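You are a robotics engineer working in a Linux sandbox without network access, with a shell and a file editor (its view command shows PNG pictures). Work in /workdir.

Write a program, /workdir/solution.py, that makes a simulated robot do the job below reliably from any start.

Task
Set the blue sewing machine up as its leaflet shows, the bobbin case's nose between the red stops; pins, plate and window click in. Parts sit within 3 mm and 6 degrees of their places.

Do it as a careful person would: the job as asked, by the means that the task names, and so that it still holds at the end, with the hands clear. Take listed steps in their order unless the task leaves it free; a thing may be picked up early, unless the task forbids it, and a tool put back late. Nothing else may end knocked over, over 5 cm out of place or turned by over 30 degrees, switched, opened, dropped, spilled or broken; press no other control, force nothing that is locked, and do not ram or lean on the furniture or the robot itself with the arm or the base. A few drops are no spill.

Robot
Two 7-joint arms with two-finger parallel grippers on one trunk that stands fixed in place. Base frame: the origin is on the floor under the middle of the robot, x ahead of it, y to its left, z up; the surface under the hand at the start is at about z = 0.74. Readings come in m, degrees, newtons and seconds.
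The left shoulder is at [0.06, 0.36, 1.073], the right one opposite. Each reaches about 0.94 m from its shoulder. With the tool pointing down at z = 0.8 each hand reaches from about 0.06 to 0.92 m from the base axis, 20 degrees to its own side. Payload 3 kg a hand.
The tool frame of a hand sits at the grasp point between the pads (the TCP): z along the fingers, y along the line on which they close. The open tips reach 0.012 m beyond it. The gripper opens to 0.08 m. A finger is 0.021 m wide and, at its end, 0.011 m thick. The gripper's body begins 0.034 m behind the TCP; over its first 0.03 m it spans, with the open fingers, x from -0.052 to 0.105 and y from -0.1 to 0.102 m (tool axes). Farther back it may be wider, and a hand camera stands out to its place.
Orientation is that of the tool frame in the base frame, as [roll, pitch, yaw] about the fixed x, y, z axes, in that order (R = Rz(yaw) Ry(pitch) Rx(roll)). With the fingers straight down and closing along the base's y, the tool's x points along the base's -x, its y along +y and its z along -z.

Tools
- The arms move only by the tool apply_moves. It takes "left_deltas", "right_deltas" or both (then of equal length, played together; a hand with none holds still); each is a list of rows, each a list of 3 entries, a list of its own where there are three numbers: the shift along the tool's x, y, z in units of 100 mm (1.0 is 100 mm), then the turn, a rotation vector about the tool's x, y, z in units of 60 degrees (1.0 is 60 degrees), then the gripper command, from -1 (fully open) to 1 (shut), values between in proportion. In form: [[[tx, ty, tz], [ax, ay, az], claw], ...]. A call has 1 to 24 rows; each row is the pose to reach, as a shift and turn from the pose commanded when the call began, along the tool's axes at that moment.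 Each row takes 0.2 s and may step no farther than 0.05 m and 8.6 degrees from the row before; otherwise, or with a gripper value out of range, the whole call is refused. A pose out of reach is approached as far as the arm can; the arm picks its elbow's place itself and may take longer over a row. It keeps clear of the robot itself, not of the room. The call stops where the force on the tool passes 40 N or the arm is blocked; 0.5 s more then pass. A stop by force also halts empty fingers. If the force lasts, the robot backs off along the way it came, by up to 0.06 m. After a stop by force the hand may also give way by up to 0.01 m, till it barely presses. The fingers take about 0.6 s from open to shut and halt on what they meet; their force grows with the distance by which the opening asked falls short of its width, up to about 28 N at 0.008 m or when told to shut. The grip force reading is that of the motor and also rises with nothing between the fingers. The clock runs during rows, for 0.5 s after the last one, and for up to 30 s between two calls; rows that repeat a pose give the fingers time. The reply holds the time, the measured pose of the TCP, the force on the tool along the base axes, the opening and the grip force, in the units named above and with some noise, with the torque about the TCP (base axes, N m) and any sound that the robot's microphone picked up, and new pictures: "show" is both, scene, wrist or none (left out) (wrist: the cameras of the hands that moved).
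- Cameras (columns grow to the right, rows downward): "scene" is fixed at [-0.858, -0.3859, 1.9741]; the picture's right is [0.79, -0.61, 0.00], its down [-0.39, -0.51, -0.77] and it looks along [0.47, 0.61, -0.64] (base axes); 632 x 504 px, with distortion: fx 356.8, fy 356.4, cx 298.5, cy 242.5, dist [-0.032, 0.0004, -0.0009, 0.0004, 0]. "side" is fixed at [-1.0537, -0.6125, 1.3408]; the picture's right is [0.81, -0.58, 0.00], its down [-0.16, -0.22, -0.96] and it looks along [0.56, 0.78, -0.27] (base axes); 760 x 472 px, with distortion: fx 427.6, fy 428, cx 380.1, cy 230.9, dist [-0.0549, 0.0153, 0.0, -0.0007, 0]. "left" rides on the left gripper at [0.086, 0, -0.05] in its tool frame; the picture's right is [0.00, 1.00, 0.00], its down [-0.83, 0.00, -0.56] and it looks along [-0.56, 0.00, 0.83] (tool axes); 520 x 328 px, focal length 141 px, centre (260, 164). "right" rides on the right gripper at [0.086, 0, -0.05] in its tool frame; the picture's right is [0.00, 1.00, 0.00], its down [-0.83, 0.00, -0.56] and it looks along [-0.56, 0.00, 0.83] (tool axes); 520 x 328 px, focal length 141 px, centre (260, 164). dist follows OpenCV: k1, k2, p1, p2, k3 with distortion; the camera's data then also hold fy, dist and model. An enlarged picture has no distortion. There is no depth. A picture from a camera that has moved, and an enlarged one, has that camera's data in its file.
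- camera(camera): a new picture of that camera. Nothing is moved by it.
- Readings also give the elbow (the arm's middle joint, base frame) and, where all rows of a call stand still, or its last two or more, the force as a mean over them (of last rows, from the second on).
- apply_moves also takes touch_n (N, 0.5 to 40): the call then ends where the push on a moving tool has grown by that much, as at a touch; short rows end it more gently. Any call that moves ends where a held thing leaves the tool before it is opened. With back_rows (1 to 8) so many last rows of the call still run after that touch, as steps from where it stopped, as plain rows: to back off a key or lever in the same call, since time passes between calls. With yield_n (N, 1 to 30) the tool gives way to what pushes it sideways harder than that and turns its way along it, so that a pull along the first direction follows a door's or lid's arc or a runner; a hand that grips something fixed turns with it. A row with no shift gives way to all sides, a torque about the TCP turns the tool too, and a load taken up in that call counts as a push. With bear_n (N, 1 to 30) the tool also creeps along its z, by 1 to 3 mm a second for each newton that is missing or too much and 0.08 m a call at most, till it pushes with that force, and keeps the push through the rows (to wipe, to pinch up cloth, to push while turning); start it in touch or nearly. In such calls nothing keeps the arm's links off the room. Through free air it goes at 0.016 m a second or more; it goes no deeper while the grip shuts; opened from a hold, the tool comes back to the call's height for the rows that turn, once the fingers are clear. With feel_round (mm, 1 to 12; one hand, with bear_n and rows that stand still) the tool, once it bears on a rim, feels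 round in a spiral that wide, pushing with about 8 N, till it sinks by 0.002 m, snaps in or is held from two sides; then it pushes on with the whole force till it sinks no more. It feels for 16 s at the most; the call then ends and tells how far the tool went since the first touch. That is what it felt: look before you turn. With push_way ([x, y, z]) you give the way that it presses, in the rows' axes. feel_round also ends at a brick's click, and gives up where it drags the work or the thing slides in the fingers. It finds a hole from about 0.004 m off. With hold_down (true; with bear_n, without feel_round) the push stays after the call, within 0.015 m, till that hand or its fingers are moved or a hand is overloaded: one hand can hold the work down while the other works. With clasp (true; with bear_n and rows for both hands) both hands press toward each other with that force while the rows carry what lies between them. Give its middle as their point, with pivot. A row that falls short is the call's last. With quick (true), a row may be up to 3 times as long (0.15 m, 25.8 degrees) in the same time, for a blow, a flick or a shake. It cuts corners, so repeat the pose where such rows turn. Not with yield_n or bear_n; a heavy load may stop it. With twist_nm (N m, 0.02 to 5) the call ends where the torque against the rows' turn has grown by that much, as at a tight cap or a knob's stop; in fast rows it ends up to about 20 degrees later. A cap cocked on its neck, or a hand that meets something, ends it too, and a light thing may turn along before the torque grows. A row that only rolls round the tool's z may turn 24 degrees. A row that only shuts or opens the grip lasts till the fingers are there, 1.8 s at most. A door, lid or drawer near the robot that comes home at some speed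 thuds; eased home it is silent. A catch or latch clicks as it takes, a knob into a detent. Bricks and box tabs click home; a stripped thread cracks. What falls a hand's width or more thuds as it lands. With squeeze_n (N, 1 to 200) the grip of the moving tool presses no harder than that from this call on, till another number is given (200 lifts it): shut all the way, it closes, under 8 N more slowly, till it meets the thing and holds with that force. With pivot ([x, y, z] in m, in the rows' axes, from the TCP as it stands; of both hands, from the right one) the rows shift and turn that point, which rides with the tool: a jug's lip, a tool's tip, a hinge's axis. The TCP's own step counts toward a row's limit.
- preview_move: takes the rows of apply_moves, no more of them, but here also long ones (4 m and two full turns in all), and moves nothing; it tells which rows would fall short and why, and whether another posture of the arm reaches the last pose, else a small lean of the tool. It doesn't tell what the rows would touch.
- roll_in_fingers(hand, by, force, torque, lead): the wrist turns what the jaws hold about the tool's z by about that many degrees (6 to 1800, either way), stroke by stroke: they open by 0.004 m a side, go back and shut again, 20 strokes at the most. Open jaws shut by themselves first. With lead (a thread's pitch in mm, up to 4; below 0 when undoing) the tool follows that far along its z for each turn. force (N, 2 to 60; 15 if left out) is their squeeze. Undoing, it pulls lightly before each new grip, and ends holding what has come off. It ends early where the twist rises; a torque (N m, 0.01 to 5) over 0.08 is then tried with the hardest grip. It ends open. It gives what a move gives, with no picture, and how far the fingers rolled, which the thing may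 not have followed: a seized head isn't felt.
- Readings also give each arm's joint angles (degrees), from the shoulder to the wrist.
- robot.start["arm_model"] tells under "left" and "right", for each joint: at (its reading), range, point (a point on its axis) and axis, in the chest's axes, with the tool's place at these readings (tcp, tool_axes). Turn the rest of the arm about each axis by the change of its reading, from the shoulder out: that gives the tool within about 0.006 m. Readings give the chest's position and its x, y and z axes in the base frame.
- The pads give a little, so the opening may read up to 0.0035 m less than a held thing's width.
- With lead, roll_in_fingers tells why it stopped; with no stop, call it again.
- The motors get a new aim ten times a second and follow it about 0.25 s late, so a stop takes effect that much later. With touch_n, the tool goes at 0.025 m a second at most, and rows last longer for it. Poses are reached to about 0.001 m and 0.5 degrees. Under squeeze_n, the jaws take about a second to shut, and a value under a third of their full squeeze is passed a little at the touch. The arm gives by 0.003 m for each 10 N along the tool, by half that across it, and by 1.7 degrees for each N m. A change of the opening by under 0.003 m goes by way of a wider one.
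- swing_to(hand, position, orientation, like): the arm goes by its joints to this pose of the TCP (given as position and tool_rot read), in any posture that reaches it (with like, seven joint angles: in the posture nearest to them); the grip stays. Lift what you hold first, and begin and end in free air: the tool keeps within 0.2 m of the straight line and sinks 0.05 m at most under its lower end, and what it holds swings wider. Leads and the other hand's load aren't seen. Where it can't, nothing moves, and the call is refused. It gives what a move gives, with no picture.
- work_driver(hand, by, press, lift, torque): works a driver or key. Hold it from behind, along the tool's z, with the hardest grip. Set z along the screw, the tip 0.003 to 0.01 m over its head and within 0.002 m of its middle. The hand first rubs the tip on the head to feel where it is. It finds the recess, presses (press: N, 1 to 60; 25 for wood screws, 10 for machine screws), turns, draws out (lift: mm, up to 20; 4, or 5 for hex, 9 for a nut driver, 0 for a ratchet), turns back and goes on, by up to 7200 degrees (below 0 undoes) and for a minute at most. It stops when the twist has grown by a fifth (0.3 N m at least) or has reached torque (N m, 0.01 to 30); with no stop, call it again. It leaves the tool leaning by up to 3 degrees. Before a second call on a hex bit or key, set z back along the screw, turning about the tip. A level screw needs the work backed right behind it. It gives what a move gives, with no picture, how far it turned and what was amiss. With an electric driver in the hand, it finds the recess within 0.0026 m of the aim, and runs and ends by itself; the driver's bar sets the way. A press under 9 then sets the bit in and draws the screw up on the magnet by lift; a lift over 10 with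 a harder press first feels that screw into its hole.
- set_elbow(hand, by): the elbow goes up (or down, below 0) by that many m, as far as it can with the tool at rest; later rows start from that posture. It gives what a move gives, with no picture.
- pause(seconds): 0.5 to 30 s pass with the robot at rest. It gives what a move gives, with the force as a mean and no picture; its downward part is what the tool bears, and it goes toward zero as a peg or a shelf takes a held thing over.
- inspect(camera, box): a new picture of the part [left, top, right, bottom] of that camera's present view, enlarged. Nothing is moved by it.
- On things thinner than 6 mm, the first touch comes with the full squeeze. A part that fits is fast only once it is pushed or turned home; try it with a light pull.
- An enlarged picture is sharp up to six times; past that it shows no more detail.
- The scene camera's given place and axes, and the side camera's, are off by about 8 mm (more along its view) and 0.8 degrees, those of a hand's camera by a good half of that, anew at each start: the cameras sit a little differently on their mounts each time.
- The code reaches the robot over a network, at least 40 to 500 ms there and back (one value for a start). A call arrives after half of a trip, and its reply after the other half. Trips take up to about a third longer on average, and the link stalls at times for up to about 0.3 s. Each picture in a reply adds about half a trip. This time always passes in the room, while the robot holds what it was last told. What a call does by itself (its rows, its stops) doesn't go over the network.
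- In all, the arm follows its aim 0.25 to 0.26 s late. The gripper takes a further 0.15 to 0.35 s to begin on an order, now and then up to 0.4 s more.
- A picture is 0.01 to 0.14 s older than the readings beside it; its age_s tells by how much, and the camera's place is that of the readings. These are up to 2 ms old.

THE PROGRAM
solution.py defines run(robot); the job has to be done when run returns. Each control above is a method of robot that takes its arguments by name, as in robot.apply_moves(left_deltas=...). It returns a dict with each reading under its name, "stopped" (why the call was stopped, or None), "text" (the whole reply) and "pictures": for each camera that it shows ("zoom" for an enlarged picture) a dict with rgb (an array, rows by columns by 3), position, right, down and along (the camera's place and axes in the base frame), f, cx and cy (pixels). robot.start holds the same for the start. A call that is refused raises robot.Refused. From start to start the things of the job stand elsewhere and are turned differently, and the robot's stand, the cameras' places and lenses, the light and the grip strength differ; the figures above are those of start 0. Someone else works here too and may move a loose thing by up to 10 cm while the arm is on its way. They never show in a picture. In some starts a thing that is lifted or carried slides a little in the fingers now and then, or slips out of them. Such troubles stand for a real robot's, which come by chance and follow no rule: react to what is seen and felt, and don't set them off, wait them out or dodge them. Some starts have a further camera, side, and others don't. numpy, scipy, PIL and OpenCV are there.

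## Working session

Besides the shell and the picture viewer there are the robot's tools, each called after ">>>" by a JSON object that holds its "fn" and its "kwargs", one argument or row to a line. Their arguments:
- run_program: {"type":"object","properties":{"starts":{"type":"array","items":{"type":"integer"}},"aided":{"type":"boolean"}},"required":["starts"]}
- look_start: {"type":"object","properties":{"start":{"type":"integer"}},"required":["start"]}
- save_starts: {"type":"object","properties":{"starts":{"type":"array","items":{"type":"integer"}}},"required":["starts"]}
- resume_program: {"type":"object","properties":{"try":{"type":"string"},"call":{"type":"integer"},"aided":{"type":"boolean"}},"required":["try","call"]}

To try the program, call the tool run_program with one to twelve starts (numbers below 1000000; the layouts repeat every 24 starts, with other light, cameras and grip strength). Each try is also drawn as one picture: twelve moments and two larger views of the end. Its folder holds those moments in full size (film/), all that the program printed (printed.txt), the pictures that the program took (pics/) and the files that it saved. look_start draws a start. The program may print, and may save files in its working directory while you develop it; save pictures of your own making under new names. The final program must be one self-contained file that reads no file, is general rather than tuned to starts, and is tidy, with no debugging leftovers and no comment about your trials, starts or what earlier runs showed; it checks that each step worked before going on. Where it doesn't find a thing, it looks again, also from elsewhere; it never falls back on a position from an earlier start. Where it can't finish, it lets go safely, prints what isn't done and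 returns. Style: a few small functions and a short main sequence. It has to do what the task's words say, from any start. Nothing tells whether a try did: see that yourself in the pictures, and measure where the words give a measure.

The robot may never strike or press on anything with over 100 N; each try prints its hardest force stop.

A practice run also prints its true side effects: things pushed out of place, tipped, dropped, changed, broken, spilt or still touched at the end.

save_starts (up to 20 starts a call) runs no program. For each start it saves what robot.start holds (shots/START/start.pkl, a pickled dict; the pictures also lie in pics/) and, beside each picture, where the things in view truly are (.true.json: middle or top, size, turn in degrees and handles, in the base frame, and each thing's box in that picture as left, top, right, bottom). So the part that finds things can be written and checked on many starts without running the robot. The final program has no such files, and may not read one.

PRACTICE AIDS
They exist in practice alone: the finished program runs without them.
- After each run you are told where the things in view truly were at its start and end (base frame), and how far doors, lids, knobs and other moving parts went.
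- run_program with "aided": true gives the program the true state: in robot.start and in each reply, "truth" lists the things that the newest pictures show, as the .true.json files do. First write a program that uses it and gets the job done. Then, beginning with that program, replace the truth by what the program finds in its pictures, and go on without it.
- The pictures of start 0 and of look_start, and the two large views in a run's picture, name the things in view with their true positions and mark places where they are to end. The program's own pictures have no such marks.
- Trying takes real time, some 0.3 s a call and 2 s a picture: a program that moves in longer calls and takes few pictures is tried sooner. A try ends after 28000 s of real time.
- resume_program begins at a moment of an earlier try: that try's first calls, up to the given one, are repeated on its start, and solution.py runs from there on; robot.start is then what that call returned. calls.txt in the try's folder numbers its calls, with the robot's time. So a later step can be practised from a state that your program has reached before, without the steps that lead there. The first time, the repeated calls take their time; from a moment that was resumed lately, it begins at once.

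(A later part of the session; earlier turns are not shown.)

```bash
cd /workdir && cat src/d_arm.py src/e_find.py
```

```text
# ---------------------------------------------------------------- an arm

BODY_POINTS = skin(BODY)
REACH = 719     # from the shoulder to the wrist
RESTING_JOINTS = np.array([0, 0, 0, 115, 0, 65, 0])


class Arm:
    def __init__(self, robot, side, things):
        self.robot, self.side, self.things = robot, side, things
        self.sign = 1 if side == "left" else -1
        self.shoulder = 1000 * np.add(robot.start["arm_model"][side]["point"][0], robot.start["chest position"])
        self.focal, self.mount = robot.start["pictures"][side]["f"], np.zeros(6)
        self.held, self.grip = None, None           # the thing in the fingers and its pose in the tool's axes
        self.other, self.clicks = None, 0
        self.note(robot.start)
        self.opening = 80

    def call(self, control, **arguments):
        try:
            return getattr(self.robot, control)(**arguments)
        except self.robot.Refused as refusal:
            raise Trouble(f"{control} was refused: {refusal}") from refusal

    def note(self, reply):
        roll, pitch, yaw = reply[self.side + "_tool_rot"]
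        self.pose = frame(1000 * np.array(reply[self.side + "_position"]), yaw, pitch, roll)
        self.width, self.joints = 1000 * reply[self.side + "_gripper_width"], reply[self.side + "_joint angles"]
        self.torque = np.array(reply[self.side + "_wrist_torque"])
        if self.held:
            self.held.pose = self.pose @ self.grip

    def rows(self, poses):
        rows, spin, claw = [], np.zeros(3), float(np.clip(1 - self.opening / 40, -1, 1))
        for step in inv(self.pose) @ np.array(poses):
            short = turn_vector(step)
            spin = min(short, short - 360 * unit(short), key=lambda way: norm(way - spin))
            rows.append([(step[:3, 3] / 100).tolist(), (spin / 60).tolist(), claw])
        return {self.side + "_deltas": rows}

    def play(self, poses, **options):
        """Runs through the poses. Gives why it stopped, or None."""
        for first in range(0, len(poses), 24):
            reply = self.call("apply_moves", **self.rows(poses[first:first + 24]), show="none", **options)
            self.note(reply)
            self.clicks += reply["text"].count("snap") - reply["text"].count("pop")
            if self.held and "left the tool" in reply["text"]:
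                name, self.held = self.held.name, None
                raise Trouble(f"the {name} slipped out of the fingers")
            if reply["stopped"] or "out of reach" in reply["text"] and norm((self.pose - poses[first:first + 24][-1])[:3, 3]) > 3:
                return reply["stopped"] or "out of reach"

    def split(self, pose):
        """An orientation as the lean of the fingers and a yaw within the range of the last joint."""
        axis = np.cross((0, 0, -1), pose[:3, 2])
        lean = unit(axis) * np.degrees(np.arccos(np.clip(-pose[2, 2], -1, 1)))
        least = azimuth(pose[:3, 3] - self.shoulder) - 180 - 45 * self.sign
        return np.r_[lean, (heading(moved(pose, 0, -lean) @ tool(0)) - least) % 360 + least]

    def between(self, waypoints, step=35, angle=7.5):
        """Poses along straight lines through the waypoints, without the first."""
        poses = []
        for start, end in zip(waypoints, waypoints[1:]):
            a, b = np.r_[start[:3, 3], self.split(start)], np.r_[end[:3, 3], self.split(end)]
            count = int(np.ceil(max(norm((b - a)[:3]) / step, 1.1 * norm((b - a)[3:]) / angle) - 1e-6))
            poses += [moved(tool(x[:3], x[6]), 0, x[3:6]) for x in np.linspace(a, b, count + 1)[1:]]
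        return poses or waypoints[-1:]

    def go(self, *waypoints, step=35, **options):
        poses = self.between([self.pose, *waypoints], step)
        stopped = self.play(poses + poses[-1:], **options)
        if stopped:
            raise Trouble(f"the {self.side} hand was stopped: {stopped}")

    def settle(self, goal, within=0.35, tries=4):
        """Comes to the goal closely: a dying wiggle frees the joints from their friction."""
        for _ in range(tries):
            if norm((self.pose - goal)[:3, 3]) < within:
                return
            sizes = np.linspace(1, 0, 9) * (-1) ** np.arange(9)
            self.play([moved(goal, s * np.array([1.3, 1.3, 0.6]), s * np.full(3, 0.4)) for s in sizes], touch_n=10)

    def touch(self, goal, force, step=1.0):
        """Moves slowly toward the goal. Tells whether it met that force on the way."""
        return self.play(self.between([self.pose, goal], step), touch_n=force) is not None

    def feel_round(self, width, force):
        """Bears down and feels round in a spiral until the held thing sinks."""
        self.play([self.pose] * 3, bear_n=force, feel_round=width, push_way=(-self.pose[2, :3]).tolist())

    def drag(self, shift):
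        """Goes by the shift while bearing down lightly, and lifts off."""
        poses = self.between([self.pose, moved(self.pose, shift)], max(4, norm(shift) / 20))
        self.play(poses, bear_n=3, push_way=(-self.pose[2, :3]).tolist())
        self.go(raised(self.pose, 25))

    def set_opening(self, opening):
        self.opening = opening
        return self.play([self.pose] * 2)

    def wrist(self, pose):
        hub = at(pose, (0, 0, -207))
        back = self.shoulder - hub
        return hub, hub + 88 * unit(back - pose[:3, 2] * (back @ pose[:3, 2]))

    def spare_reach(self, pose):
        """How far the arm is from being stretched, or from the end of its wrist's joints."""
        wrist = self.wrist(pose)[1] - self.shoulder
        length, level = norm(wrist), norm(wrist[:2])
        if length > REACH:
            return REACH - length
        slope = np.degrees(np.arctan2(-wrist[2], level) + np.arccos((length ** 2 + 47600) / (786 * length))) + 12
        forward = np.degrees(np.arctan2(pose[:2, 2] @ wrist[:2] / level, -pose[2, 2]))
        spin = self.sign * (self.split(pose)[3] - np.degrees(np.arctan2(wrist[1], wrist[0])))
        return min(REACH - length, 3 * (122.5 - slope - forward), 2 * (112 - spin), 2 * (spin + 202))

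    def clearance(self, pose, opening=None, ignore=(), load=None):
        """The least distance of hand, forearm and load (a thing and its grip) from everything else."""
        held, grip = load or (self.held, self.grip)
        hub, wrist = self.wrist(pose)
        joints = [hub] + [wrist + d * unit(self.shoulder - wrist + (0, 0, 120)) for d in range(0, 161, 40)]
        points = np.vstack([joints, at(pose, BULGES[:, :3]), at(pose, BODY_POINTS)])
        radii = np.r_[56, np.full(len(joints) - 1, 68), BULGES[:, 3], np.zeros(len(BODY_POINTS))]
        least = (points[:, 2] - radii).min() - TABLE
        tips = fingers(self.width if opening is None else opening)
        points = np.vstack([points, at(pose, tips)] + ([at(pose @ grip, held.shape.points)] if held else []))
        radii = np.pad(radii, (0, len(points) - len(radii)))
        for thing in self.things:
            if thing.pose is not None and thing is not held and thing not in ignore:
                if thing.distance(pose[:3, 3]) < 330:
                    slender = at(inv(pose) @ thing.pose, thing.shape.slender_points)
                    least = min(least, (thing.distance(points) - radii).min(), distance(BODY, slender).min(initial=99))
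        return least

    def way_out(self, pose):
        """Short steps that lead from a tight place into the open."""
        def margin(step):
            return min(self.clearance(step), self.spare_reach(step)) + step[2, 3] / 50

        path = [pose]
        while len(path) < 16 and margin(path[-1]) < 50 + pose[2, 3] / 50:
            length = np.clip(2 * self.clearance(path[-1]), 15, 35)
            shifts = length * unit(np.array(list(product((-1, -0.3, 0, 0.3, 1), (-1, 0, 1), (0, 1)))))
            step = max((moved(path[-1], shift) for shift in shifts if shift.any()), key=margin)
            path.append(max((moved(step, 0, spin) for spin in [(0, 0, 0), *np.eye(3) * 3, *np.eye(3) * -3]), key=margin))
        return path[1:]

    def routes(self, goal, is_tight):
        """Ways to the goal: straight, or across at some height, nearer to the robot at either end if need be."""
        def exits(pose, way_out, height):
            level = raised(pose, TABLE + height - pose[2, 3])
            yield from ([], [level])
            for back in np.outer((70, 110, 160), unit((self.shoulder - pose[:3, 3]) * (1, 1, 0))):
                yield from ([moved(pose, back), moved(level, back)], [moved(level, back)])
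            if way_out:
                yield from (way_out + rest for rest in exits(way_out[-1], [], height))

        ends = [(pose, self.way_out(pose) if is_tight else []) for pose in (self.pose, goal)]
        return sorted(([*start, *end[::-1], goal] for height in (70, 100, 130, 170, 220, 300, 380, 440)
                       for start, end in product(*(exits(*end, height) for end in ends))), key=self.cost)

    def cost(self, route):
        """A route's length. With a load, it counts the more the higher it runs and the nearer to the table's edge."""
        corners = np.array([pose[:3, 3] for pose in (self.pose, *route)])
        x, _, z = np.linspace(corners[:-1], corners[1:], 7).T
        danger = 0
        if self.held:
            danger = (z - TABLE) / 60 * (1 + (85 / np.maximum(x - self.things[0].pose[0, 3] - TABLE_EDGE, 10)) ** 2)
        return (norm(np.diff(corners, axis=0), axis=1)[:, None] * (1 + danger * np.ones(7))).mean(1).sum() + len(route)

    def clear_routes(self, goal):
        """The routes that keep their distance from everything, the generous ones first."""
        ends, gaps, verdicts = [(pose[:3, 3], self.clearance(pose)) for pose in (self.pose, goal)], {}, {}

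        def has_room(pose, most, widening):
            if (key := pose.round(3).tobytes()) not in gaps:
                gaps[key] = self.clearance(pose) if self.spare_reach(pose) > 0 else -99
            return gaps[key] > min([most] + [gap - 2 + widening * norm(pose[:3, 3] - end) for end, gap in ends])

        def is_clear(start, end, margins):
            if (key := (start.tobytes(), end.tobytes(), margins)) not in verdicts:
                poses = self.between([start, end], 20, 12)
                verdicts[key] = all(has_room(pose, *margins) for pose in poses[::-4] + poses)
            return verdicts[key]

        routes = cache(lambda is_tight: self.routes(goal, is_tight))
        tries = ((20, 0.1), False), ((8, 0), False), ((8, 0), True), ((2.5, 0), False), ((2.5, 0), True)
        for margins, is_tight in tries if ends[1][1] > 0 and self.spare_reach(goal) > 0 else ():
            for route in routes(is_tight):
                if all(is_clear(start, end, margins) for start, end in zip([self.pose] + route, route)):
                    yield route

    def follow(self, route):
        """Goes along the route, the slower the nearer it comes to anything, and by feel where it is very near."""
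        poses = [self.pose] + self.between([self.pose, *route])
        gaps = [self.clearance(pose) for pose in poses]
        legs = [(min(gaps[i:i + 2]), poses[i:i + 2]) for i in range(len(poses) - 1)]
        for is_tight, some in groupby(legs, key=lambda leg: leg[0] < 6):
            steps = [pose for gap, leg in some for pose in self.between(leg, max(12, 1.5 * gap))]
            self.go(*steps, **({"touch_n": 15} if is_tight else {}))

    def travel(self, goal, then=(), untwist=True):
        """Goes to the goal by a clear way, if there is one and the arm can go on to the later poses."""
        route = None
        for route in islice(self.clear_routes(goal), 0, 17, 8):
            rows = self.between([self.pose, *route, *then], 400, 45)
            if "short" not in self.call("preview_move", **self.rows(rows[:24]))["text"]:
                self.follow(route)
                return True
        if route and untwist and self.is_twisted():
            self.park()
            return self.travel(goal, then, False)
        return False

    def reach(self, goal, then=(), untwist=True):
        if not self.travel(goal, then, untwist):
            raise Trouble(f"the {self.side} hand has no clear way to {goal[:3, 3].round()}")

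    def is_twisted(self):
        return max(abs(self.joints[2]), abs(self.joints[4])) > 30

    def park(self):
        """Goes to the resting place, where the upper arm stands upright and can be turned back."""
        rest = tool((570, 430 * self.sign, TABLE + 400))
        if norm(self.pose - rest) > 10:
            self.travel(rest, untwist=False) or self.reach(moved(self.pose, (rest - self.pose)[:3, 3]), untwist=False)
        for share in (1, 0.5, 1, 0.25, 0.5, 1):
            if self.is_twisted() or norm(self.pose - rest) > 10:
                like = self.joints + share * (RESTING_JOINTS - self.joints)
                print("  swing", self.side, share, self.joints) #D
                with suppress(Trouble):
                    self.note(self.call("swing_to", hand=self.side, position=(rest[:3, 3] / 1000).tolist(),
                                        orientation=[180, 0, 180], like=like.tolist()))

    def look(self, point, radius):
        """An enlarged picture of what lies within radius of the point."""
        x, y, depth = at(inv(self.pose @ CAMERA), point) - self.mount[:3]
        scale = self.focal / max(depth, 20)
        middle, half = (260, 164) + scale * np.array([x, y]), max(scale * radius, 20)
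        half = np.minimum(np.array([520 / 328, 1]) * half, (260, 164))
        middle = np.clip(middle, half, (520, 328) - half)
        window = [int(round(v)) for v in (*middle - half, *middle + half)]
        return View(self.call("inspect", camera=self.side, box=window)["pictures"]["zoom"], self.pose, self.mount)


def viewpoint(point, away, yaw, tilt, lean):
    """The hand's pose from which its camera sees the point that far away and lean degrees off its axis."""
    pose = tool((0, 0, 0), yaw, tilt)
    return moved(pose, point - at(pose @ CAMERA @ frame(roll=-lean), (0, 0, away)))


# ---------------------------------------------------------------- finding things

PARTS = {"left felt": FELT, "right felt": FELT, "plate": PLATE, "cone": CONE, "attachment": ATTACHMENT,
         "pin block": PIN_BLOCK, "bobbin case": CASE, "window": WINDOW, "wound bobbin": WOUND_BOBBIN,
         "hook": HOOK, "bare bobbin": BARE_BOBBIN, "spool holder": HOLDER, "spool": SPOOL}
CLEAR = 0.62      # the score of a close look that leaves no doubt
LEVELS = (0, 6, TRAY_LEVEL, BASE_TOP, BED_TOP)      # above the table, where a stray part may lie
# The middles of the pictures that cover the table, in the machine's axes.
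LEFT_TILES = [(-75, 230), (95, 230), (95, 490), (-75, 490)]
FAR_TILES = [(-120, 60), (-20, 360), (190, 300), (0, 640)]
RIGHT_TILES = [(170, 90), (-120, -100), (-40, -300), (180, -160)]
MACHINE_TILES = [(-30, -85, BED_TOP), (-20, 80, BED_TOP), (50, -90, MACHINE_TOP), (50, 70, MACHINE_TOP)]
# Viewpoints as (distance, yaw, tilt, lean).
HOLE_VIEWS = [(250, 0, -10, -15), (220, 50, -10, -25), (250, 80, 10, 0), (160, 20, 25, -30), (135, 10, 0, 12),
              (220, -40, 0, -5), (300, 0, 30, 0), (200, -50, 25, 10), (190, 65, 30, -10), (150, -20, 15, -15)]
FELT_VIEWS = [(330, 0, 20, 0), (260, -40, 0, -5), (280, -75, -10, -25), (170, -20, 0, -20), (300, 0, -20, 0),
              (250, 50, -10, -25), (280, 80, 10, 0), (170, 30, 10, -32), (240, -70, 25, -10), (220, 45, 25, 10),
              (180, -20, 25, -20), (300, 70, 35, 0)]


def machine_in(view):
    """The machine's rough pose in a whole picture, or None. The fit allows for the camera's unknown mount."""
    guesses = search(view, MACHINE, frame((700, -200, TABLE)), (200, 250, 0), range(-20, 21, 4), 8, 6)
    fits = [refine([view], MACHINE, guess, (15, 15, 8, 1, 1, 5), reaches=(14, 9, 5, 3)) for guess in guesses]
    if fits:
        best = max(fits, key=lambda fit: agreement(view, MACHINE, fit))
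        return refine([view], MACHINE, frame((*best[:2, 3], TABLE), heading(best)), (10, 10, 0, 0, 0, 1), reaches=(6, 4))


def find_machine(arm):
    """Finds the machine, and learns from its holes both its exact pose and the camera's mount."""
    start = arm.pose
    for shift in ((0, 0, 0), (-60, 0, 100), (-60, 100, 100), (-60, -100, 100)):
        with suppress(Trouble):
            arm.go(moved(start, shift))
            arm.mount = np.zeros(6)
            pose = machine_in(View(arm.call("camera", camera=arm.side)["pictures"][arm.side], arm.pose, arm.mount))
            if pose is not None:
                for thing in arm.things:
                    thing.pose = pose
                arm.other.park()
                return calibrate(arm, MACHINE_HOLES, pose, (52, -20, MACHINE_TOP), 45, HOLE_VIEWS)
    raise Trouble("the machine was not found")


def calibrate(arm, shape, pose, point, radius, viewpoints):
    """Looks at a shape from many sides, to learn both its pose and the camera's mount."""
    target = at(pose, point)
    views = (arm.look(target, radius) for stance in viewpoints if arm.travel(viewpoint(target, *stance)))
    views = list(islice(views, 7))
    for span in (26, 12, 6):
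        arm.mount, pose, count = fit_mount(views, shape, pose, span)
    print(arm.side, len(views), arm.mount.round(2), pose[:3, 3].round(2), round(heading(pose), 2)) #D
    if count < 4:
        raise Trouble(f"the {arm.side} camera could not be measured")
    return pose


def viewpoints(arm, point, away):
    """Poses with room from which the camera sees the point, the ones nearly above it first."""
    slants = (-10, -10), (0, -10), (-10, 10), (0, 0), (0, 10), (10, 0), (20, 0), (35, -10)
    for yaws, farther in product(((0, -30, 30), np.multiply((90, 135, 180), -arm.sign)), (1, 1.3, 1.7)):
        for yaw, (tilt, lean) in product(yaws, slants):
            pose = viewpoint(point, farther * away, azimuth(point - arm.shoulder) / 2 + yaw, tilt, lean)
            if arm.spare_reach(pose) > 0 and arm.clearance(pose) > 15:
                if unhidden(np.array([point + (0, 0, 20)]), (pose @ CAMERA)[:3, 3], arm.things[:1]):
                    yield pose


def overview(arm, point, radius, away=370):
    """A picture of what lies around the point, or None."""
    arm.other.park()
    if any(map(arm.travel, islice(viewpoints(arm, point, away), 6))):
        return arm.look(point, radius)


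def levels_at(place, thing, things):
    """The heights of the surfaces on which the thing could lie at that place, or a little above or anywhere below."""
    levels = [other.pose[2, 3] + solid[2] + solid[5] for other in things
              if other is not thing and other.pose is not None and not is_lying(other.pose)
              for solid in other.shape.solids
              if distance([solid], np.r_[at(inv(other.pose), place)[:2], solid[2]]) < 1
              and other.pose[2, 3] + solid[2] - solid[5] < place[2] + 20]
    return [TABLE] + levels


def screens(thing, things):
    """The other things that are apt to hide a part of the thing."""
    return [other for other in things
            if other.shape in (MACHINE, PIN, PIN_BLOCK, CONE, FELT) and other is not thing and other.pose is not None]


def rest(view, shape, pose, levels, others):
    """Tells the height of a thing by its size in the picture. If one of the levels is near, it rests on that."""
    pose = refine([view], shape, pose, (9, 9, 15, 0, 0, 0), others)
    ray, drop = shape.middle(pose) - view.eye, min(np.subtract(levels, shape.sole(pose)[2]), key=abs)
    return moved(pose, ray / ray[2] * drop) if abs(drop) < 5 else pose


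def is_possible(place, thing, things):
    """Whether nothing else stands at that place and, once the tray is known, something bears the thing there."""
    others = [other for other in things if other is not thing and other.pose is not None and other.shape is not UNKNOWN]
    gap = place[2] - max(levels_at(place, thing, others))
    return gap > -2 and (gap < 6 or all(other.shape is not TRAY for other in others)) and all(
        norm((other.middle - place)[:2]) > 12 for other in others if other.shape.radius < 30)


def spot(sights, thing, things, levels, postures=(np.eye(4),), least=0.5):
    """Scores and poses, the best first, for the thing at one of the levels in the sights (views and their points)."""
    shape, others, found = thing.shape, screens(thing, things), []
    for (view, point), level, posture in product(sights, levels, postures):
        size, period = (shape.height / 2, 360) if is_lying(posture) else (shape.radius, shape.period or 1)
        step = 1.5 if size < 25 else 2.5
        yaws = np.arange(0, period, np.degrees(2 * step / max(size, 25)))
        for pose in search(view, shape, frame((*point[:2], TABLE + level)) @ posture, (160, 160, 0), yaws, step, 4):
            if is_possible(shape.sole(pose), thing, things):
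                pose = align(view, shape, pose, others, (1.3 * step, 1, 0.8))
                best = refine([view], shape, pose, (3, 3, 5, 0, 0, 0), others, (1,))
                found.append((rating(view, shape, best, others), pose))
    found.sort(key=lambda item: -item[0])
    print("spot", thing.name, *[f"{s:.2f}{at(inv(things[0].pose), shape.middle(p)).round()}{'L' * int(is_lying(p))}" for s, p in found[:3] if s > 0.4]) #D
    return [(score, pose) for score, pose in found if score > least]


def survey(arm, tiles):
    """Pictures of the table beside the machine, each with the point in its middle."""
    points = [at(arm.things[0].pose, (x, y, 0)) for x, y in tiles]
    return [(view, point) for point in points if (view := overview(arm, point, 125))]


def find_laid_out(arm, thing, sights):
    """The pose of a thing that is still as it was laid out. If the sights don't show it, adds some from elsewhere."""
    tried = []
    for looker, tiles in ((arm, ()), (arm.other, RIGHT_TILES[:1]), (arm, FAR_TILES), (arm, np.add(LEFT_TILES, (40, 60)))):
        sights += survey(looker, tiles)
        guesses = spot(sights, thing, arm.things, [thing.shape.level])[:4]
        sure = [(score, pose) for score, pose in guesses if score > 0.7]
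        if (pose := first_clear(sure or close_looks(arm, thing, guesses, tried))) is not None:
            return pose
    raise Trouble(f"the {thing.name} was not found")


def find_all(arm, parts, sights):
    """Finds the parts, those first that show most clearly, so that no other is taken for them."""
    def clearness(part):
        scores = [score for score, _ in spot(sights, part, arm.things, [part.shape.level])]
        return max(scores) if scores and part.shape is not BARE_BOBBIN else 0     # The wound bobbin looks like it.

    for part in sorted(parts, key=clearness, reverse=True):
        part.pose = find_laid_out(arm, part, sights)
        arm.things.append(part)
    return parts


def sockets(block):
    """The poses of the pins that stand in the block."""
    return [block.pose @ frame((0, y, 6)) for y in (-27.5, 27.5)]


def find_parts(left, right):
    """Finds the machine and the parts, and learns the cameras' mounts. Gives the things by name."""
    things = left.things
    machine, leaflet, unknown = Thing("machine", MACHINE), Thing("leaflet", LEAFLET), Thing("unknown", UNKNOWN)
    things += [machine, leaflet, unknown]
    machine.pose = leaflet.pose = unknown.pose = find_machine(right)
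    sights = survey(left, LEFT_TILES)
    calibrate(left, FELT, find_laid_out(left, Thing("felt", FELT), sights), (0, 0, 4), 30, FELT_VIEWS)
    for view, _ in sights:
        view.remount(left.mount)
    parts = {name: Thing(name, shape) for name, shape in PARTS.items()}
    felt, _, plate = find_all(left, list(parts.values())[:3], sights)
    side = np.sign(at(inv(plate.pose), felt.middle)[1])     # The plate and the felts lie at the two ends of the tray.
    things.append(Thing("tray", TRAY, plate.pose @ frame(yaw=90 + 90 * side) @ frame((0, -90, -TRAY_LEVEL))))
    find_all(left, list(parts.values())[3:], sights)
    pins = sorted(sockets(parts["pin block"]), key=lambda pose: norm(pose[:3, 3] - left.shoulder))
    things += [Thing(name, PIN, pose) for name, pose in zip(("right pin", "left pin"), pins)]
    things.remove(unknown)
    return {thing.name: thing for thing in things}


def measure(view, thing, things, guess, span, depth, turns=(0,)):
    """The score and pose of the thing in a close view, within span beside the guess and depth above or below it."""
    shape, others, best = thing.shape, screens(thing, things), (0, None)
    yaws = np.arange(-6, 7, 2) if is_lying(guess) else np.array((-6, 0, 6) if shape.period else (0,))
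    for reach, some in product({0, depth}, np.array_split(turns, min(len(turns), 2))):
        for pose in search(view, shape, guess, (span, span, reach), np.add.outer(some, yaws).flat, 1, 2, others):
            levels = [shape.sole(guess)[2], TABLE + TRAY_LEVEL] + levels_at(shape.sole(pose), thing, things)
            pose = align(view, shape, rest(view, shape, pose, levels, others) if reach else pose, others)
            floats = abs(np.subtract(levels, shape.sole(pose)[2])).min() > 1
            score = rating(view, shape, pose, others) - 0.01 * min(abs(pose - guess)[2, 3], 8) - 0.06 * floats
            if score > best[0] and shape.sole(pose)[2] > TABLE - 2:
                best = score, pose
    print("  measure", thing.name, *(["9 9 9 9"] if best[1] is None else [(best[1] - guess)[:3, 3], round(heading(inv(guess) @ best[1]), 1)]), round(best[0], 2)) #D
    return best


def look_down(arm, point, radius, away):
    """A picture from above by the nearer hand that gets there, or None."""
    for looker in sorted((arm, arm.other), key=lambda hand: norm(hand.shoulder - point)):
        if view := overview(looker, point, radius, away):
            return view


def look_closely(arm, thing, guess, span, depth=0):
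    """The thing's score and pose from a close look near the guess."""
    shape = thing.shape
    view = look_down(arm, shape.middle(guess), max(shape.radius, shape.height / 2) + 25, 200 + shape.height / 2)
    turns = range(0, 360, 180 if shape.height > 20 else 15) if is_lying(guess) else (0,)
    return measure(view, thing, arm.things, guess, span, depth, turns) if view else (0, None)


def first_clear(sightings, least=CLEAR):
    """The first pose that scores above least, or None."""
    return next((pose for score, pose in sightings if score > least), None)


def close_looks(arm, thing, guesses, tried):
    """Scores and poses from close looks at the guesses, but for those tried before."""
    for _, guess in guesses:
        place = np.r_[thing.shape.middle(guess), 10 * is_lying(guess)]
        if all(norm(place - other) > 8 for other in tried):
            tried.append(place)
            yield look_closely(arm, thing, guess, 10, 14)


def sightings(arm, thing, last):
    """Looks for the thing around its last place, then all over the table and the machine, and at last at faint traces.

    Gives a score and a pose for each close look."""
    tiles = [(*tile, 0) for tile in LEFT_TILES + FAR_TILES + RIGHT_TILES] + MACHINE_TILES
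    points, tried, faint = sorted(at(arm.things[0].pose, tiles), key=lambda point: norm(point - last)), [], []
    for point in [(last[0] + shift, last[1], TABLE) for shift in (0, 110, -70)] + points:
        if view := look_down(arm, np.array(point), 120, 370):
            levels = LEVELS if point[2] < TABLE + MACHINE_TOP - 1 else (MACHINE_TOP, MACHINE_TOP + 4)
            guesses = spot([(view, point)], thing, arm.things, levels, thing.shape.postures, 0.3)[:4]
            faint += guesses
            yield from close_looks(arm, thing, [guess for guess in guesses if guess[0] > 0.5], tried)
    yield from islice(close_looks(arm, thing, sorted(faint, key=lambda guess: -guess[0]), tried), 8)


def find_anywhere(arm, thing, last, least=CLEAR):
    """The pose from the first clear sighting; if there is none, from the best one that scores above least."""
    best = least, None
    for score, pose in sightings(arm, thing, last):
        if score > best[0]:
            best = score, pose
        if score > CLEAR:
            break
    return best[1]


def find_in_block(arm, pin, block):
    """The pin's pose if it stands in its block, or None."""
    if (pose := find_anywhere(arm, block, block.middle)) is not None:
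        for other in arm.things:
            if other.shape is PIN and other.pose is not None and block.distance(other.pose[:3, 3]) < 0:
                other.pose = pose @ inv(block.pose) @ other.pose
        block.pose = pose
    places = sorted(sockets(block), key=lambda pose: norm(pose[:3, 3] - arm.other.shoulder))
    return first_clear(look_closely(arm, pin, place, 6) for place in places)


def find_again(arm, thing):
    """Looks for a thing at its seat if it last was there, and otherwise wherever it may have got to."""
    shape, last, thing.pose = thing.shape, thing.pose, None
    was_at_seat = thing.seat is not None and norm((last - thing.seat)[:2, 3]) < 40
    if was_at_seat:
        thing.pose = first_clear([look_closely(arm, thing, thing.seat, 15)])
    block = next(other for other in arm.things if other.shape is PIN_BLOCK)
    if thing.pose is None and shape is PIN and block.distance(last[:3, 3]) < 45 and not is_lying(last):
        thing.pose = find_in_block(arm, thing, block)
    if thing.pose is None:
        thing.pose = find_anywhere(arm, thing, shape.middle(last), CLEAR if was_at_seat else 0.5)
    if thing.pose is None and not was_at_seat:
        raise Trouble(f"the {thing.name} was not found")
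    thing.pose = thing.seat if thing.pose is None else thing.pose
```

```bash
cd /workdir && cat src/f_handle.py
```

```text
# ---------------------------------------------------------------- choosing a grip

def room(arm, hand, hold, thing, rise):
    """How well the arm can come down to that pose, with open fingers round the thing; under 0 if it can't."""
    reach = min(arm.spare_reach(hand), arm.spare_reach(raised(hand, rise)) + 2)
    opening = hold.width + 2 * hold.gap
    gap = np.interp(reach, (-900, 1, 8, 48), (-900, 0, 5, 12)) if at(hand, fingers(opening))[:, 2].min() > TABLE else -50
    for up in (0, rise / 2, rise) if reach > -15 else ():
        gap = min(gap, arm.clearance(raised(hand, up), opening, [thing]))
        if gap < 0:
            break
    return gap if reach > -15 else gap - 50


def ways(arm, thing, pose, hold, rise=0):
    """The room for each usable way to hold the thing at that pose."""
    rooms = {way: room(arm, pose @ inv(hold.grip(*way)), hold, thing, rise or hold.rise) * (1 - hold.tilts.index(way[1]) / 20)
             for way in product(hold.yaws, hold.tilts, hold.offsets)}
    return {way: value for way, value in rooms.items() if value > 0}


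def optimum(value, bounds):
    return differential_evolution(lambda x: -value(x), bounds, strategy="rand1bin", maxiter=50, popsize=20,
                                  atol=0.2, polish=False, seed=0).x


def slanted_hold(arm, thing, hold):
    """The slanted variant of the hold that has the most room at a thing which is hard to get at."""
    shape = thing.shape
    most_roll = 35 if shape in (SPOOL, CONE, ATTACHMENT) else 0

    def variant(x):
        yaw = hold.yaws[int(x[0] * len(hold.yaws) / 360)] if shape.period else round(x[0])
        return hold.slanted(shape.height, tuple(range(yaw, yaw + 360, shape.period or 15)), x[1], x[2] * most_roll)

    def value(x):
        trial = variant(x)
        grip = trial.grip(trial.yaws[0], *trial.tilts, *trial.offsets)
        return room(arm, thing.pose @ inv(grip), trial, thing, trial.rise) - abs(trial.roll) / 20 - abs(x[1]) / 60

    return variant(optimum(value, [(0, 359.9), (-85, 85) if shape is PIN else (-60, 60), (-1, 1)]))


def handiest(arm, thing, hold):
    """The most room that either hand has at the thing, that hand, and the hold or a slanted variant of it."""
    def best(options):
        return max(((max(ways(hand, thing, thing.pose, option).values(), default=0), hand, option)
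                    for hand, option in options), key=lambda item: item[0])

    plain = best([(arm, hold), (arm.other, hold)])
    if plain[0] > 3 or is_lying(thing.pose):
        return plain
    return best([plain[1:]] + [(hand, slanted_hold(hand, thing, hold)) for hand in (arm, arm.other)])


def pairs(here, there, shape):
    """Ways to take a thing here and to leave it there with one grip, the roomiest first."""
    found = [(a, b) for a, b in product(here, there) if a[1:] == b[1:] and (a[0] - b[0]) % (shape.period or 1) == 0]
    return sorted(found, key=lambda pair: 1 / here[pair[0]] + 1 / there[pair[1]])


def gap_around(things, thing, pose):
    """How far the thing would be from all others at that pose."""
    points = at(pose, thing.shape.points)
    return min(other.distance(points).min() for other in things if other is not thing and other.pose is not None)


def free_places(things, thing, postures):
    """Poses in which the thing can rest on the table for a while, the handiest first."""
    spots = sorted(product(range(-150, 100, 40), range(-30, 500, 40)), key=lambda p: norm(np.subtract(p, (-70, 215))))
    places = (things[0].pose @ frame((*spot, 0)) @ posture for spot, posture in product(spots, postures))
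    return (place for place in places if gap_around(things, thing, place) > 20)


# ---------------------------------------------------------------- picking up

def look_at(arm, thing, span=10):
    """Notes the pose of a thing that the camera faces."""
    view = arm.look(thing.middle, max(thing.shape.radius, thing.shape.height / 2) + span + 15 * is_lying(thing.pose))
    score, pose = measure(view, thing, arm.things, thing.pose, span, 0 if thing.shape is PIN else 14)
    if score < (0.45 if is_lying(thing.pose) else 0.55):
        raise Trouble(f"the {thing.name} is not where it should be")
    thing.pose = pose


def face(arm, thing, hand, then=()):
    """Brings the camera, turned as on that hand, to where it sees the thing from above. Tells whether it got there."""
    camera = hand @ CAMERA
    away = max(150, 2.8 * thing.shape.radius) + thing.shape.height / 2
    best = moved(hand, thing.middle - away * unit(camera[:3, 2] - (0, 0, 0.9)) - camera[:3, 3])
    poses = (best, moved(best, 30 * unit(arm.shoulder - best[:3, 3]))) if camera[2, 2] < -0.25 else ()
    poses = chain(poses, viewpoints(arm, thing.middle, away + 30))
    return any(arm.travel(pose, then) for pose in islice(poses, 5) if arm.clearance(pose) > 3)


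def close_on(arm, thing, hold, grip):
    if arm.set_opening(0):
        arm.set_opening(0)
    print("  width", arm.width) #D
    if not -4 - abs(hold.roll) / 2 < arm.width + 1 - hold.width < 4:
        arm.set_opening(hold.width + 2 * hold.gap)
        raise Trouble(f"the fingers missed the {thing.name}")
    arm.held, arm.grip = thing, inv(arm.pose) @ thing.pose
    arm.grip[1, 3] = grip[1, 3]


def grasp(arm, thing, hold, grip):
    """Measures the thing's place, comes down on it, closes the fingers and lifts it."""
    thing.misses += 1
    look_at(arm, thing)
    hand = thing.pose @ inv(grip)
    if arm.clearance(hand, arm.opening, [thing]) < -1.5:
        raise Trouble(f"the {thing.name} lies otherwise than it seemed")
    arm.reach(raised(hand, min(hold.rise, at(thing.pose, thing.shape.points)[:, 2].max() - hand[2, 3] + 35)))
    if arm.touch(hand, 4, 3) and (arm.pose - hand)[2, 3] > 2:
        raise Trouble(f"the fingers met something above the {thing.name}")
    arm.settle(hand, 0.7, 1)
    close_on(arm, thing, hold, grip)
    thing.misses = 0
    arm.go(raised(arm.pose, 0.8 * hold.rise))


def best_room(rooms, there, shape):
    return max((rooms[way] for way, _ in pairs(rooms, there, shape)), default=0)


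def pick(arm, thing, hold, there):
    """Takes the thing in a way that suits one of the ways there. Tells whether the arm could get at it."""
    here, best = ways(arm, thing, thing.pose, hold), {}
    for way, later in pairs(here, there, thing.shape):
        best.setdefault(way, later)
    options = list(best.items())[:4 + thing.misses]
    for way, later in options[thing.misses:] + options[:thing.misses]:
        hand = thing.pose @ inv(hold.grip(*way))
        arm.other.park()
        arm.opening = hold.width + 2 * hold.gap
        if face(arm, thing, hand, [hand]):
            print(" ", arm.side, "way", way, round(here[way], 1), later, round(there[later], 1)) #D
            thing.pose = thing.pose @ frame(yaw=way[0] - later[0])
            grasp(arm, thing, hold, hold.grip(*later))
            return True
    return False


CORNER = (95, 197)      # beside the machine, where the left hand gets at things
CONE_BY_TIP = Hold(25.5, 85.5, (-15, 0))
REACHING = Hold(27, 30, (0, 27, 40, 50))
POKE = Hold(0, 0, (10, -10, 27, -27, 35, 43, -43, 50, -55), gap=0, edge=10.5, rise=10)
RIGHTING = (-60, -68, -76, 60)      # tilts with which a fallen thing can be stood up


def pushing_pose(arm, thing, ahead, shift, yaws):
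    """The roomiest pose from which the rim of the held cone pushes the thing ahead: its room, itself and its yaw."""
    contact = frame(thing.pose[:3, 3] + (shift - thing.shape.radius) * ahead, azimuth(ahead))

    def hand(x):
        yaw, pitch, roll, height = x
        return contact @ frame((0, 0, height), 0, pitch, roll) @ frame((-19, 0, 0), yaw - azimuth(ahead)) @ inv(arm.grip)

    def value(x):
        reach = 3 * arm.spare_reach(hand(x))
        return reach - 50 if reach < -30 else min(reach, arm.clearance(hand(x), ignore=[thing]), 12 * (27 / x[3]) ** 4)

    best = optimum(value, [yaws, (-35, -6), (-25, 25), (27, 50)])
    print("  shove", value(best), best) #D
    return value(best), hand(best), best[0]


def shove(arm, thing, stroke, yaws):
    """Pushes the thing along the table, as far as there is room, and looks where it has got to.

    Gives the pose at which the hand began and the yaws to go on with, or None if there was no room at all."""
    ahead = unit(stroke)
    gap, start, yaw = pushing_pose(arm, thing, ahead, -5, yaws)
    for length in norm(stroke) / np.array((1, 2, 4)) if gap > 0.5 else ():
        gap, end, end_yaw = pushing_pose(arm, thing, ahead, length, (yaw - 15, yaw + 15))
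        if gap > 0.5:
            arm.reach(start)
            arm.touch(end, 8, 4)
            pushed = moved(thing.pose, length * ahead + (arm.pose - end)[:3, 3] * (1, 1, 0))
            arm.touch(arm.between([arm.pose, start], 7)[0], 15, 4)
            views = (hand.look(thing.shape.middle(pushed), 40) for hand in (arm, arm.other))
            fits = (measure(view, thing, arm.things, pushed, 12, 0) for view in views)
            thing.pose = first_clear(chain(fits, [(1, pushed)]), 0.55)
            return start, (end_yaw - 20, end_yaw + 20)


def next_stroke(arm, thing):
    """A short and clear way along the table that brings the thing nearer to the machine's corner, or None."""
    way = at(arm.things[0].pose, (*CORNER, 0)) - thing.pose[:3, 3]
    others = [other for other in arm.things if other is not arm.held]
    for angle in (0, 15, -15, 30, -30, 45, -45) if norm(way) > 10 else ():
        stroke = turn((0, 0, angle)) @ way * min(1, 30 / norm(way)) * (1, 1, 0)
        if all(gap_around(others, thing, moved(thing.pose, share * stroke)) > 4 for share in (0.5, 1)):
            return stroke


def push_out(arm, thing, cone):
    """If the thing stands behind the machine, where no hand fits, pushes it out with the cone to lengthen the hand."""
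    x, y, _ = at(inv(arm.things[0].pose), thing.middle)
    if x < 105 or y > 215 or max(ways(arm.other, thing, thing.pose, REACHING).values(), default=0) > 5:
        return
    fetch(arm, cone, CONE_BY_TIP, dict.fromkeys(product((0,), CONE_BY_TIP.tilts, CONE_BY_TIP.offsets), 12))
    check_grip(arm)
    trail, yaws = [], (0, 360)
    while len(trail) < 8 and (stroke := next_stroke(arm, thing)) is not None and (done := shove(arm, thing, stroke, yaws)):
        start, yaws = done
        trail.append(start)
    while trail and arm.clearance(arm.pose, ignore=[thing]) < 3.5:
        arm.touch(trail.pop(), 15, 4)
    set_aside(arm)


def across(shape, tilts):
    """A hold round the middle of a thing that has fallen over."""
    width = 6 if shape is PIN else 2 * shape.middle(shape.postures[1])[2]
    offsets = tuple((3, 0, along) for along in ((0, -18, 18, 34) if shape is PIN else (0,)))
    return Hold(width, shape.height / 2 - 9, tilts, offsets=offsets, gap=min(width / 2, 5), edge=0)


def loosened(thing, hold):
    """Holds that will do to move the thing, the best first, each with the postures in which it can be set down."""
    shape, yaws = thing.shape, range(0, 360, 45)
    if is_lying(thing.pose):
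        fallen = [frame(yaw=yaw) @ shape.postures[1] for yaw in yaws]
        if shape is not PIN:
            yield across(shape, RIGHTING), [frame((0, 0, max(0, 20 - shape.height / 2)), yaw) for yaw in yaws]
        yield across(shape, (90, -90)), fallen
        yield across(shape, (70, -70, 110, -110, 45, -45, 135, -135)), fallen
        if shape.height < 70:
            yield Hold(shape.height, shape.height / 2, (0,), offsets=((0, 4, 0),), gap=4, roll=90), fallen
    else:
        if 8 < shape.height < 20 and thing.pose[2, 3] > TABLE + 30:
            hold = replace(hold, offsets=((0, 0, shape.height - hold.height - 3.7),))
        yield hold if shape is FELT else replace(hold, tilts=(0, 15, -15, 27, -27, 40, -40, 50, -50)), [np.eye(4)]


def relay(arm, thing, hold, suits, least=0):
    """Lets the hand that has most room, if that is more than least, move the thing to a place that suits."""
    for loose, postures in loosened(thing, hold):
        most, helper, loose = handiest(arm, thing, loose)
        places = filter(suits, free_places(arm.things, thing, postures))
        for place in islice(places, 4 * len(postures) if most > least else 0):
            if pick(helper, thing, loose, ways(helper, thing, place, loose)):
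                return put_down(helper, place)


def slides(arm, thing, hold):
    """Ways along which the thing can slide without running into anything, the best first."""
    def gap(stroke):
        return gap_around(arm.things, thing, moved(thing.pose, stroke))

    def merit(stroke):
        pose = moved(thing.pose, stroke)
        pose = raised(pose, max(levels_at(thing.shape.sole(pose), thing, arm.things)) - thing.shape.sole(pose)[2])
        rooms = [value for (loose, _), hand in product(loosened(thing, hold), (arm, arm.other))
                 for value in ways(hand, thing, pose, loose).values()]
        inland = at(inv(arm.things[0].pose), thing.shape.middle(pose))[0] - TABLE_EDGE
        return min(max(rooms, default=0), 8) + min(gap(stroke), 25, inland - 50) / 4 - norm(stroke) / 40

    least = min(gap(0), 3) - 2
    strokes = [turn((0, 0, angle)) @ (length, 0, 0) for length in (25, 50, 80) for angle in range(0, 360, 30)]
    clear = [stroke for stroke in strokes if all(gap(stroke * k / 6) > least for k in range(1, 7))]
    return sorted(clear, key=merit, reverse=True)


def drag_out(arm, thing, hold):
    """Puts the shut fingers on a low thing that they can't get round, and drags it into the open."""
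    top = np.r_[thing.middle[:2], at(thing.pose, thing.shape.points)[:, 2].max()]
    is_low = top[2] - thing.shape.sole(thing.pose)[2] < 45 and top[2] < TABLE + 120
    rim = 0 if is_lying(thing.pose) else 0.7 * min(thing.shape.solids[0][3:5])
    for stroke in slides(arm, thing, hold)[:12] if is_low else ():
        for shift, helper in product((-3, rim), (arm, arm.other)):
            start = frame(top + shift * unit(stroke))
            here, there = (ways(helper, thing, pose, POKE) for pose in (start, moved(start, stroke)))
            if way := max(here.keys() & there.keys(), key=lambda way: min(here[way], there[way]), default=None):
                hand, helper.opening = start @ inv(POKE.grip(*way)), 0
                helper.other.park()
                if helper.travel(raised(hand, 10), [hand, moved(hand, stroke)]):
                    print("  drag", helper.side, stroke, way, here[way], there[way]) #D
                    helper.touch(raised(hand, -15), 2, 3)
                    helper.drag(stroke)
                    thing.pose, thing.misses = moved(thing.pose, stroke), 0
                    return find_again(arm, thing)


def fetch(arm, thing, hold, there):
    """Gets the thing into the arm's hand, held in one of the ways there."""
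    def room_at(place):
        return best_room(ways(arm, thing, place, hold), there, thing.shape)

    def suits(place):
        if is_lying(place) and thing.shape is not PIN:
            return max(ways(arm, thing, place, across(thing.shape, RIGHTING)).values(), default=0) > 3
        return all(room_at(thing.shape.turned(place, yaw)) > 3 for yaw in ((0, -8, 8) if thing.shape.period else (0,)))

    if thing.misses > 1:
        for tall in (other for other in arm.things if other.shape in (SPOOL, CONE) and other is not thing):
            clear_away(arm, tall, np.array([thing.middle + (0, 0, 30)]), 60)
        drag_out(arm, thing, hold)
    if (room := room_at(thing.pose)) < 3:
        relay(arm, thing, hold, suits, 2 * room)
    if not pick(arm, thing, hold, there):
        relay(arm, thing, hold, suits)
        if not pick(arm, thing, hold, there):
            thing.misses += 2
            raise Trouble(f"neither hand can get at the {thing.name}")


def clear_away(arm, tall, points, least):
    """If the tall thing stands on the table nearer than least to the points, moves it well away from them."""
    def suits(place, gap=least + 40):
        return distance(tall.shape.solids, at(inv(place), points)).min() > gap

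    if tall.pose[2, 3] < TABLE + 10 and not suits(tall.pose, least):
        relay(arm, tall, CONE_BY_TIP if tall.shape is CONE else REACHING, suits)


def clear_well(arm, cone):
    """Makes room for the hand's work in the well."""
    clear_away(arm, cone, at(tool(at(arm.things[0].pose, (*WELL, WELL_FLOOR + 20)), 0, 27), BODY_POINTS), 8)


def bearing(grip):
    """The heading of a tilted hand's fingers in the axes of the thing that it holds."""
    return np.degrees(np.arctan2(grip[2, 1], grip[2, 0]))


def meet(giver, grip):
    """Carries the held thing to the lowest place where the other hand, facing the giver, can take it with that grip."""
    thing, taker = giver.held, giver.other
    giver.grip = giver.grip @ frame(yaw=bearing(giver.grip) - bearing(grip) + 180)
    tilt = np.degrees(np.arccos(giver.grip[2, :3] @ grip[2, :3])) / 2
    for z, y, x in product((150, 190, 230, 270), (340, 380, 300), (-50, -90)):
        hand = tool(at(giver.things[0].pose, (x, y, z)), -90 * taker.sign, tilt)
        poses = (giver, hand @ grip @ inv(giver.grip)), (taker, hand), (taker, hand @ frame((0, 0, -90)))
        if all(min(arm.spare_reach(pose), arm.clearance(pose, ignore=[thing])) > 20 for arm, pose in poses):
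            if giver.travel(poses[0][1]):
                return
    raise Trouble(f"the hands have no room to pass the {thing.name}")


def hand_over(giver, hold, grip):
    """Passes the held round thing to the other hand."""
    thing, taker = giver.held, giver.other
    meet(giver, grip)
    check_grip(giver)
    taker.opening = hold.width + 20
    hand = thing.pose @ inv(grip)
    taker.reach(hand @ frame((0, 0, -90)))
    taker.go(hand @ frame((0, 0, -25)))
    taker.touch(hand, 4, 3)
    taker.settle(hand, 0.7, 1)
    close_on(taker, thing, hold, grip)
    giver.held = None
    giver.set_opening(hold.width + 20)
    giver.go(giver.pose @ frame((0, 0, -90)))
    giver.park()


# ---------------------------------------------------------------- putting down

def check_grip(arm):
    """Looks at the thing in the fingers and notes how far it has slid and turned."""
    thing, shape, half = arm.held, arm.held.shape, arm.width / 2 + 0.5
    view = arm.look(thing.middle, max(24, shape.radius + 10, shape.height / 2 + 10))
    pads = [Thing("", Shape([box(-9, 9, half, half + 15, -34, 12), box(-9, 9, -half - 15, -half, -34, 12)]), arm.pose)]
    is_edge_on = shape.height < 20 and shape is not HOOK and unit(at(inv(thing.pose), view.eye))[2] < 0.45
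    best = thing.pose if is_edge_on else best_fit(view, shape, thing.pose, arm.pose, pads)
    if shape is CASE and unhidden(at(best, dots(5, 12, 21)), view.eye, pads).all():
        best = pointed(view, shape, best, 40)
    print("  held", round(arm.width, 1), "agree", round(agreement(view, shape, thing.pose, pads), 2), round(agreement(view, shape, best, pads), 2), "shift 0", (best - thing.pose)[:3, 3], turn_vector(inv(thing.pose) @ best)) #D
    thing.pose, arm.grip = best, inv(arm.pose) @ best


def best_fit(view, shape, pose, hand, others):
    """The pose into which a thing has slid between the fingers of that hand; the noted one unless the view is clear."""
    pivot = hand @ frame((0, 0, 9))
    unslid = refine([view], shape, pose, (0, 1, 0, 0, 0, 0), others, axes=pivot)
    starts = [unslid]
    for pitch in (0, -10, 10):
        turned = pivot @ frame(pitch=pitch) @ inv(pivot) @ unslid
        starts += search(view, shape, turned, (6, 0, 6), step=0.75, count=1, others=others, axes=hand)

    def merit(fit):
        shift = norm(at(fit, shape.points) - at(unslid, shape.points), axis=1).mean()
        return agreement(view, shape, fit, others) - 0.02 * shift - 0.005 * norm(turn_vector(inv(pose) @ fit))

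    best = max((refine([view], shape, start, (2, 0.3, 2, 0, 4, 0), others, axes=pivot) for start in starts), key=merit)
    return best if merit(best) > merit(unslid) + 0.04 else pose


def above(arm, seat):
    return (arm.held.pose - seat)[2, 3]


def lower(arm, seat, entry, leave, shy):
    """Brings the held thing to entry above its seat and shy short of it, then down to leave above it.

    If it catches on a rim, feels round for the way in."""
    arm.reach(raised(seat @ inv(arm.grip), entry + 18), [seat @ inv(arm.grip)])
    check_grip(arm)
    hand = seat @ inv(arm.grip)
    start = raised(seat @ frame((-shy, 0, 0)) @ inv(arm.grip), entry)
    if not arm.touch(start, 3, 4):
        arm.settle(start)
    for width in (3, 5, 8, None):
        if not arm.touch(raised(arm.pose, max(leave - 1 - above(arm, seat), -8)), 3) and above(arm, seat) > leave + 1:
            arm.touch(raised(arm.pose, leave - 1 - above(arm, seat)), 4, 3)
        print("  lowered", (arm.pose - hand)[:3, 3]) #D
        if above(arm, seat) < leave + 2:
            break
        if not width:
            raise Trouble(f"the {arm.held.name} does not go in")
        arm.feel_round(width, 8)
    centred = raised(hand, above(arm, seat) + 0.5)
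    if norm((arm.pose - centred)[:2, 3]) > 1 and not arm.touch(centred, 3):
        arm.settle(centred, 0.5, 1)
        print("  lowered", (arm.pose - hand)[:3, 3]) #D


def let_go(arm, pose, gap, rise):
    """Opens the fingers by gap a side and draws them up."""
    arm.set_opening(arm.width + 1 + 2 * gap)
    arm.held.pose, arm.held = pose, None
    arm.go(raised(arm.pose, max(rise, 25)), step=15)


def put_down(arm, place):
    """Sets the held thing down. If it has turned in the fingers, the hand makes up for that where there is room."""
    shape, planned = arm.held.shape, place @ inv(arm.grip)
    arm.reach(raised(planned, 25))
    check_grip(arm)
    hand = place @ inv(arm.grip)
    if arm.clearance(hand) < 4:
        hand = moved(planned, shape.middle(place) - shape.middle(planned @ arm.grip))
    depth = np.clip(arm.clearance(hand) - 1, -8, 3)
    arm.touch(raised(hand, 7 - depth), 3, 4)
    arm.touch(raised(hand, -depth), 2)
    print("  put down", (arm.pose - hand)[:3, 3]) #D
    let_go(arm, raised(place, TABLE - shape.sole(place)[2]), 5, shape.height + 25)


@dataclass
class Press:
    """How the finger tips press on the middle of a part."""
    height: float                 # at which they come to rest above the part's seat
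    opening: float = 0
    tilt: float = 27
    yaw: float = 0
    sway: tuple = (2.5, 2.5, 0)   # along x, along y and about z, to rub the part in
    drag: tuple = (0, 0)          # how far it is rubbed along x, and along y away from the finger that meets it first


def rub(arm, shift, sway):
    """Presses down and sways while it goes by the shift, so that a part under the tips finds its seat."""
    poses = []
    for angle in np.linspace(0, 4 * np.pi, 23):
        size = min(1, angle / 2, (4 * np.pi - angle) / 2)
        x, y, twist = size * np.multiply(sway, (np.cos(angle), np.sin(angle), np.sin(angle / 2)))
        poses.append(moved(arm.pose, np.multiply(shift, min(1, angle / 4)) + (x, y, 0), (0, 0, twist)))
    arm.play(poses, bear_n=5, push_way=(-arm.pose[2, :3]).tolist())
    arm.go(raised(arm.pose, 5))


def press(arm, part, seat, how, clicks):
    """Presses on a part until it is down and there have been that many clicks; rubs it if it stands proud."""
    arm.other.park()
    arm.opening, snaps = how.opening, arm.clicks < clicks
    tips = frame((-10.5 * min(how.tilt / 15, 1), 0, -12))
    hand, home = (tool(at(pose, (0, 0, how.height)), how.yaw, how.tilt) @ tips for pose in (part.pose, seat))
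    arm.reach(moved(hand, (-3, 0, 20)))
    for rubs_left in (3, 2, 1, 0):
        arm.touch(raised(hand, 7), 3, 4)
        torque = arm.torque
        arm.touch(raised(hand, -6), 12 if snaps else 3)
        height, downhill = (arm.pose - home)[2, 3], np.sign(torque - arm.torque)[0]
        print("  pressed", (arm.pose - home)[:3, 3], arm.clicks, arm.torque - torque) #D
        is_home = arm.clicks >= clicks if snaps else -1.5 < height < 0.8
        if is_home or height < -4 or not rubs_left:
            break
        rub(arm, np.multiply((*how.drag, 0), (1, downhill, 0)) + (home - hand)[:3, 3] * (1, 1, 0), how.sway)
        hand = home
    arm.go(raised(arm.pose, 8), moved(arm.pose, (-3, 0, 20)))
    if not is_home:
        part.pose = raised(seat, max(height, 0))
        raise Trouble(f"the {part.name} is not home")
```

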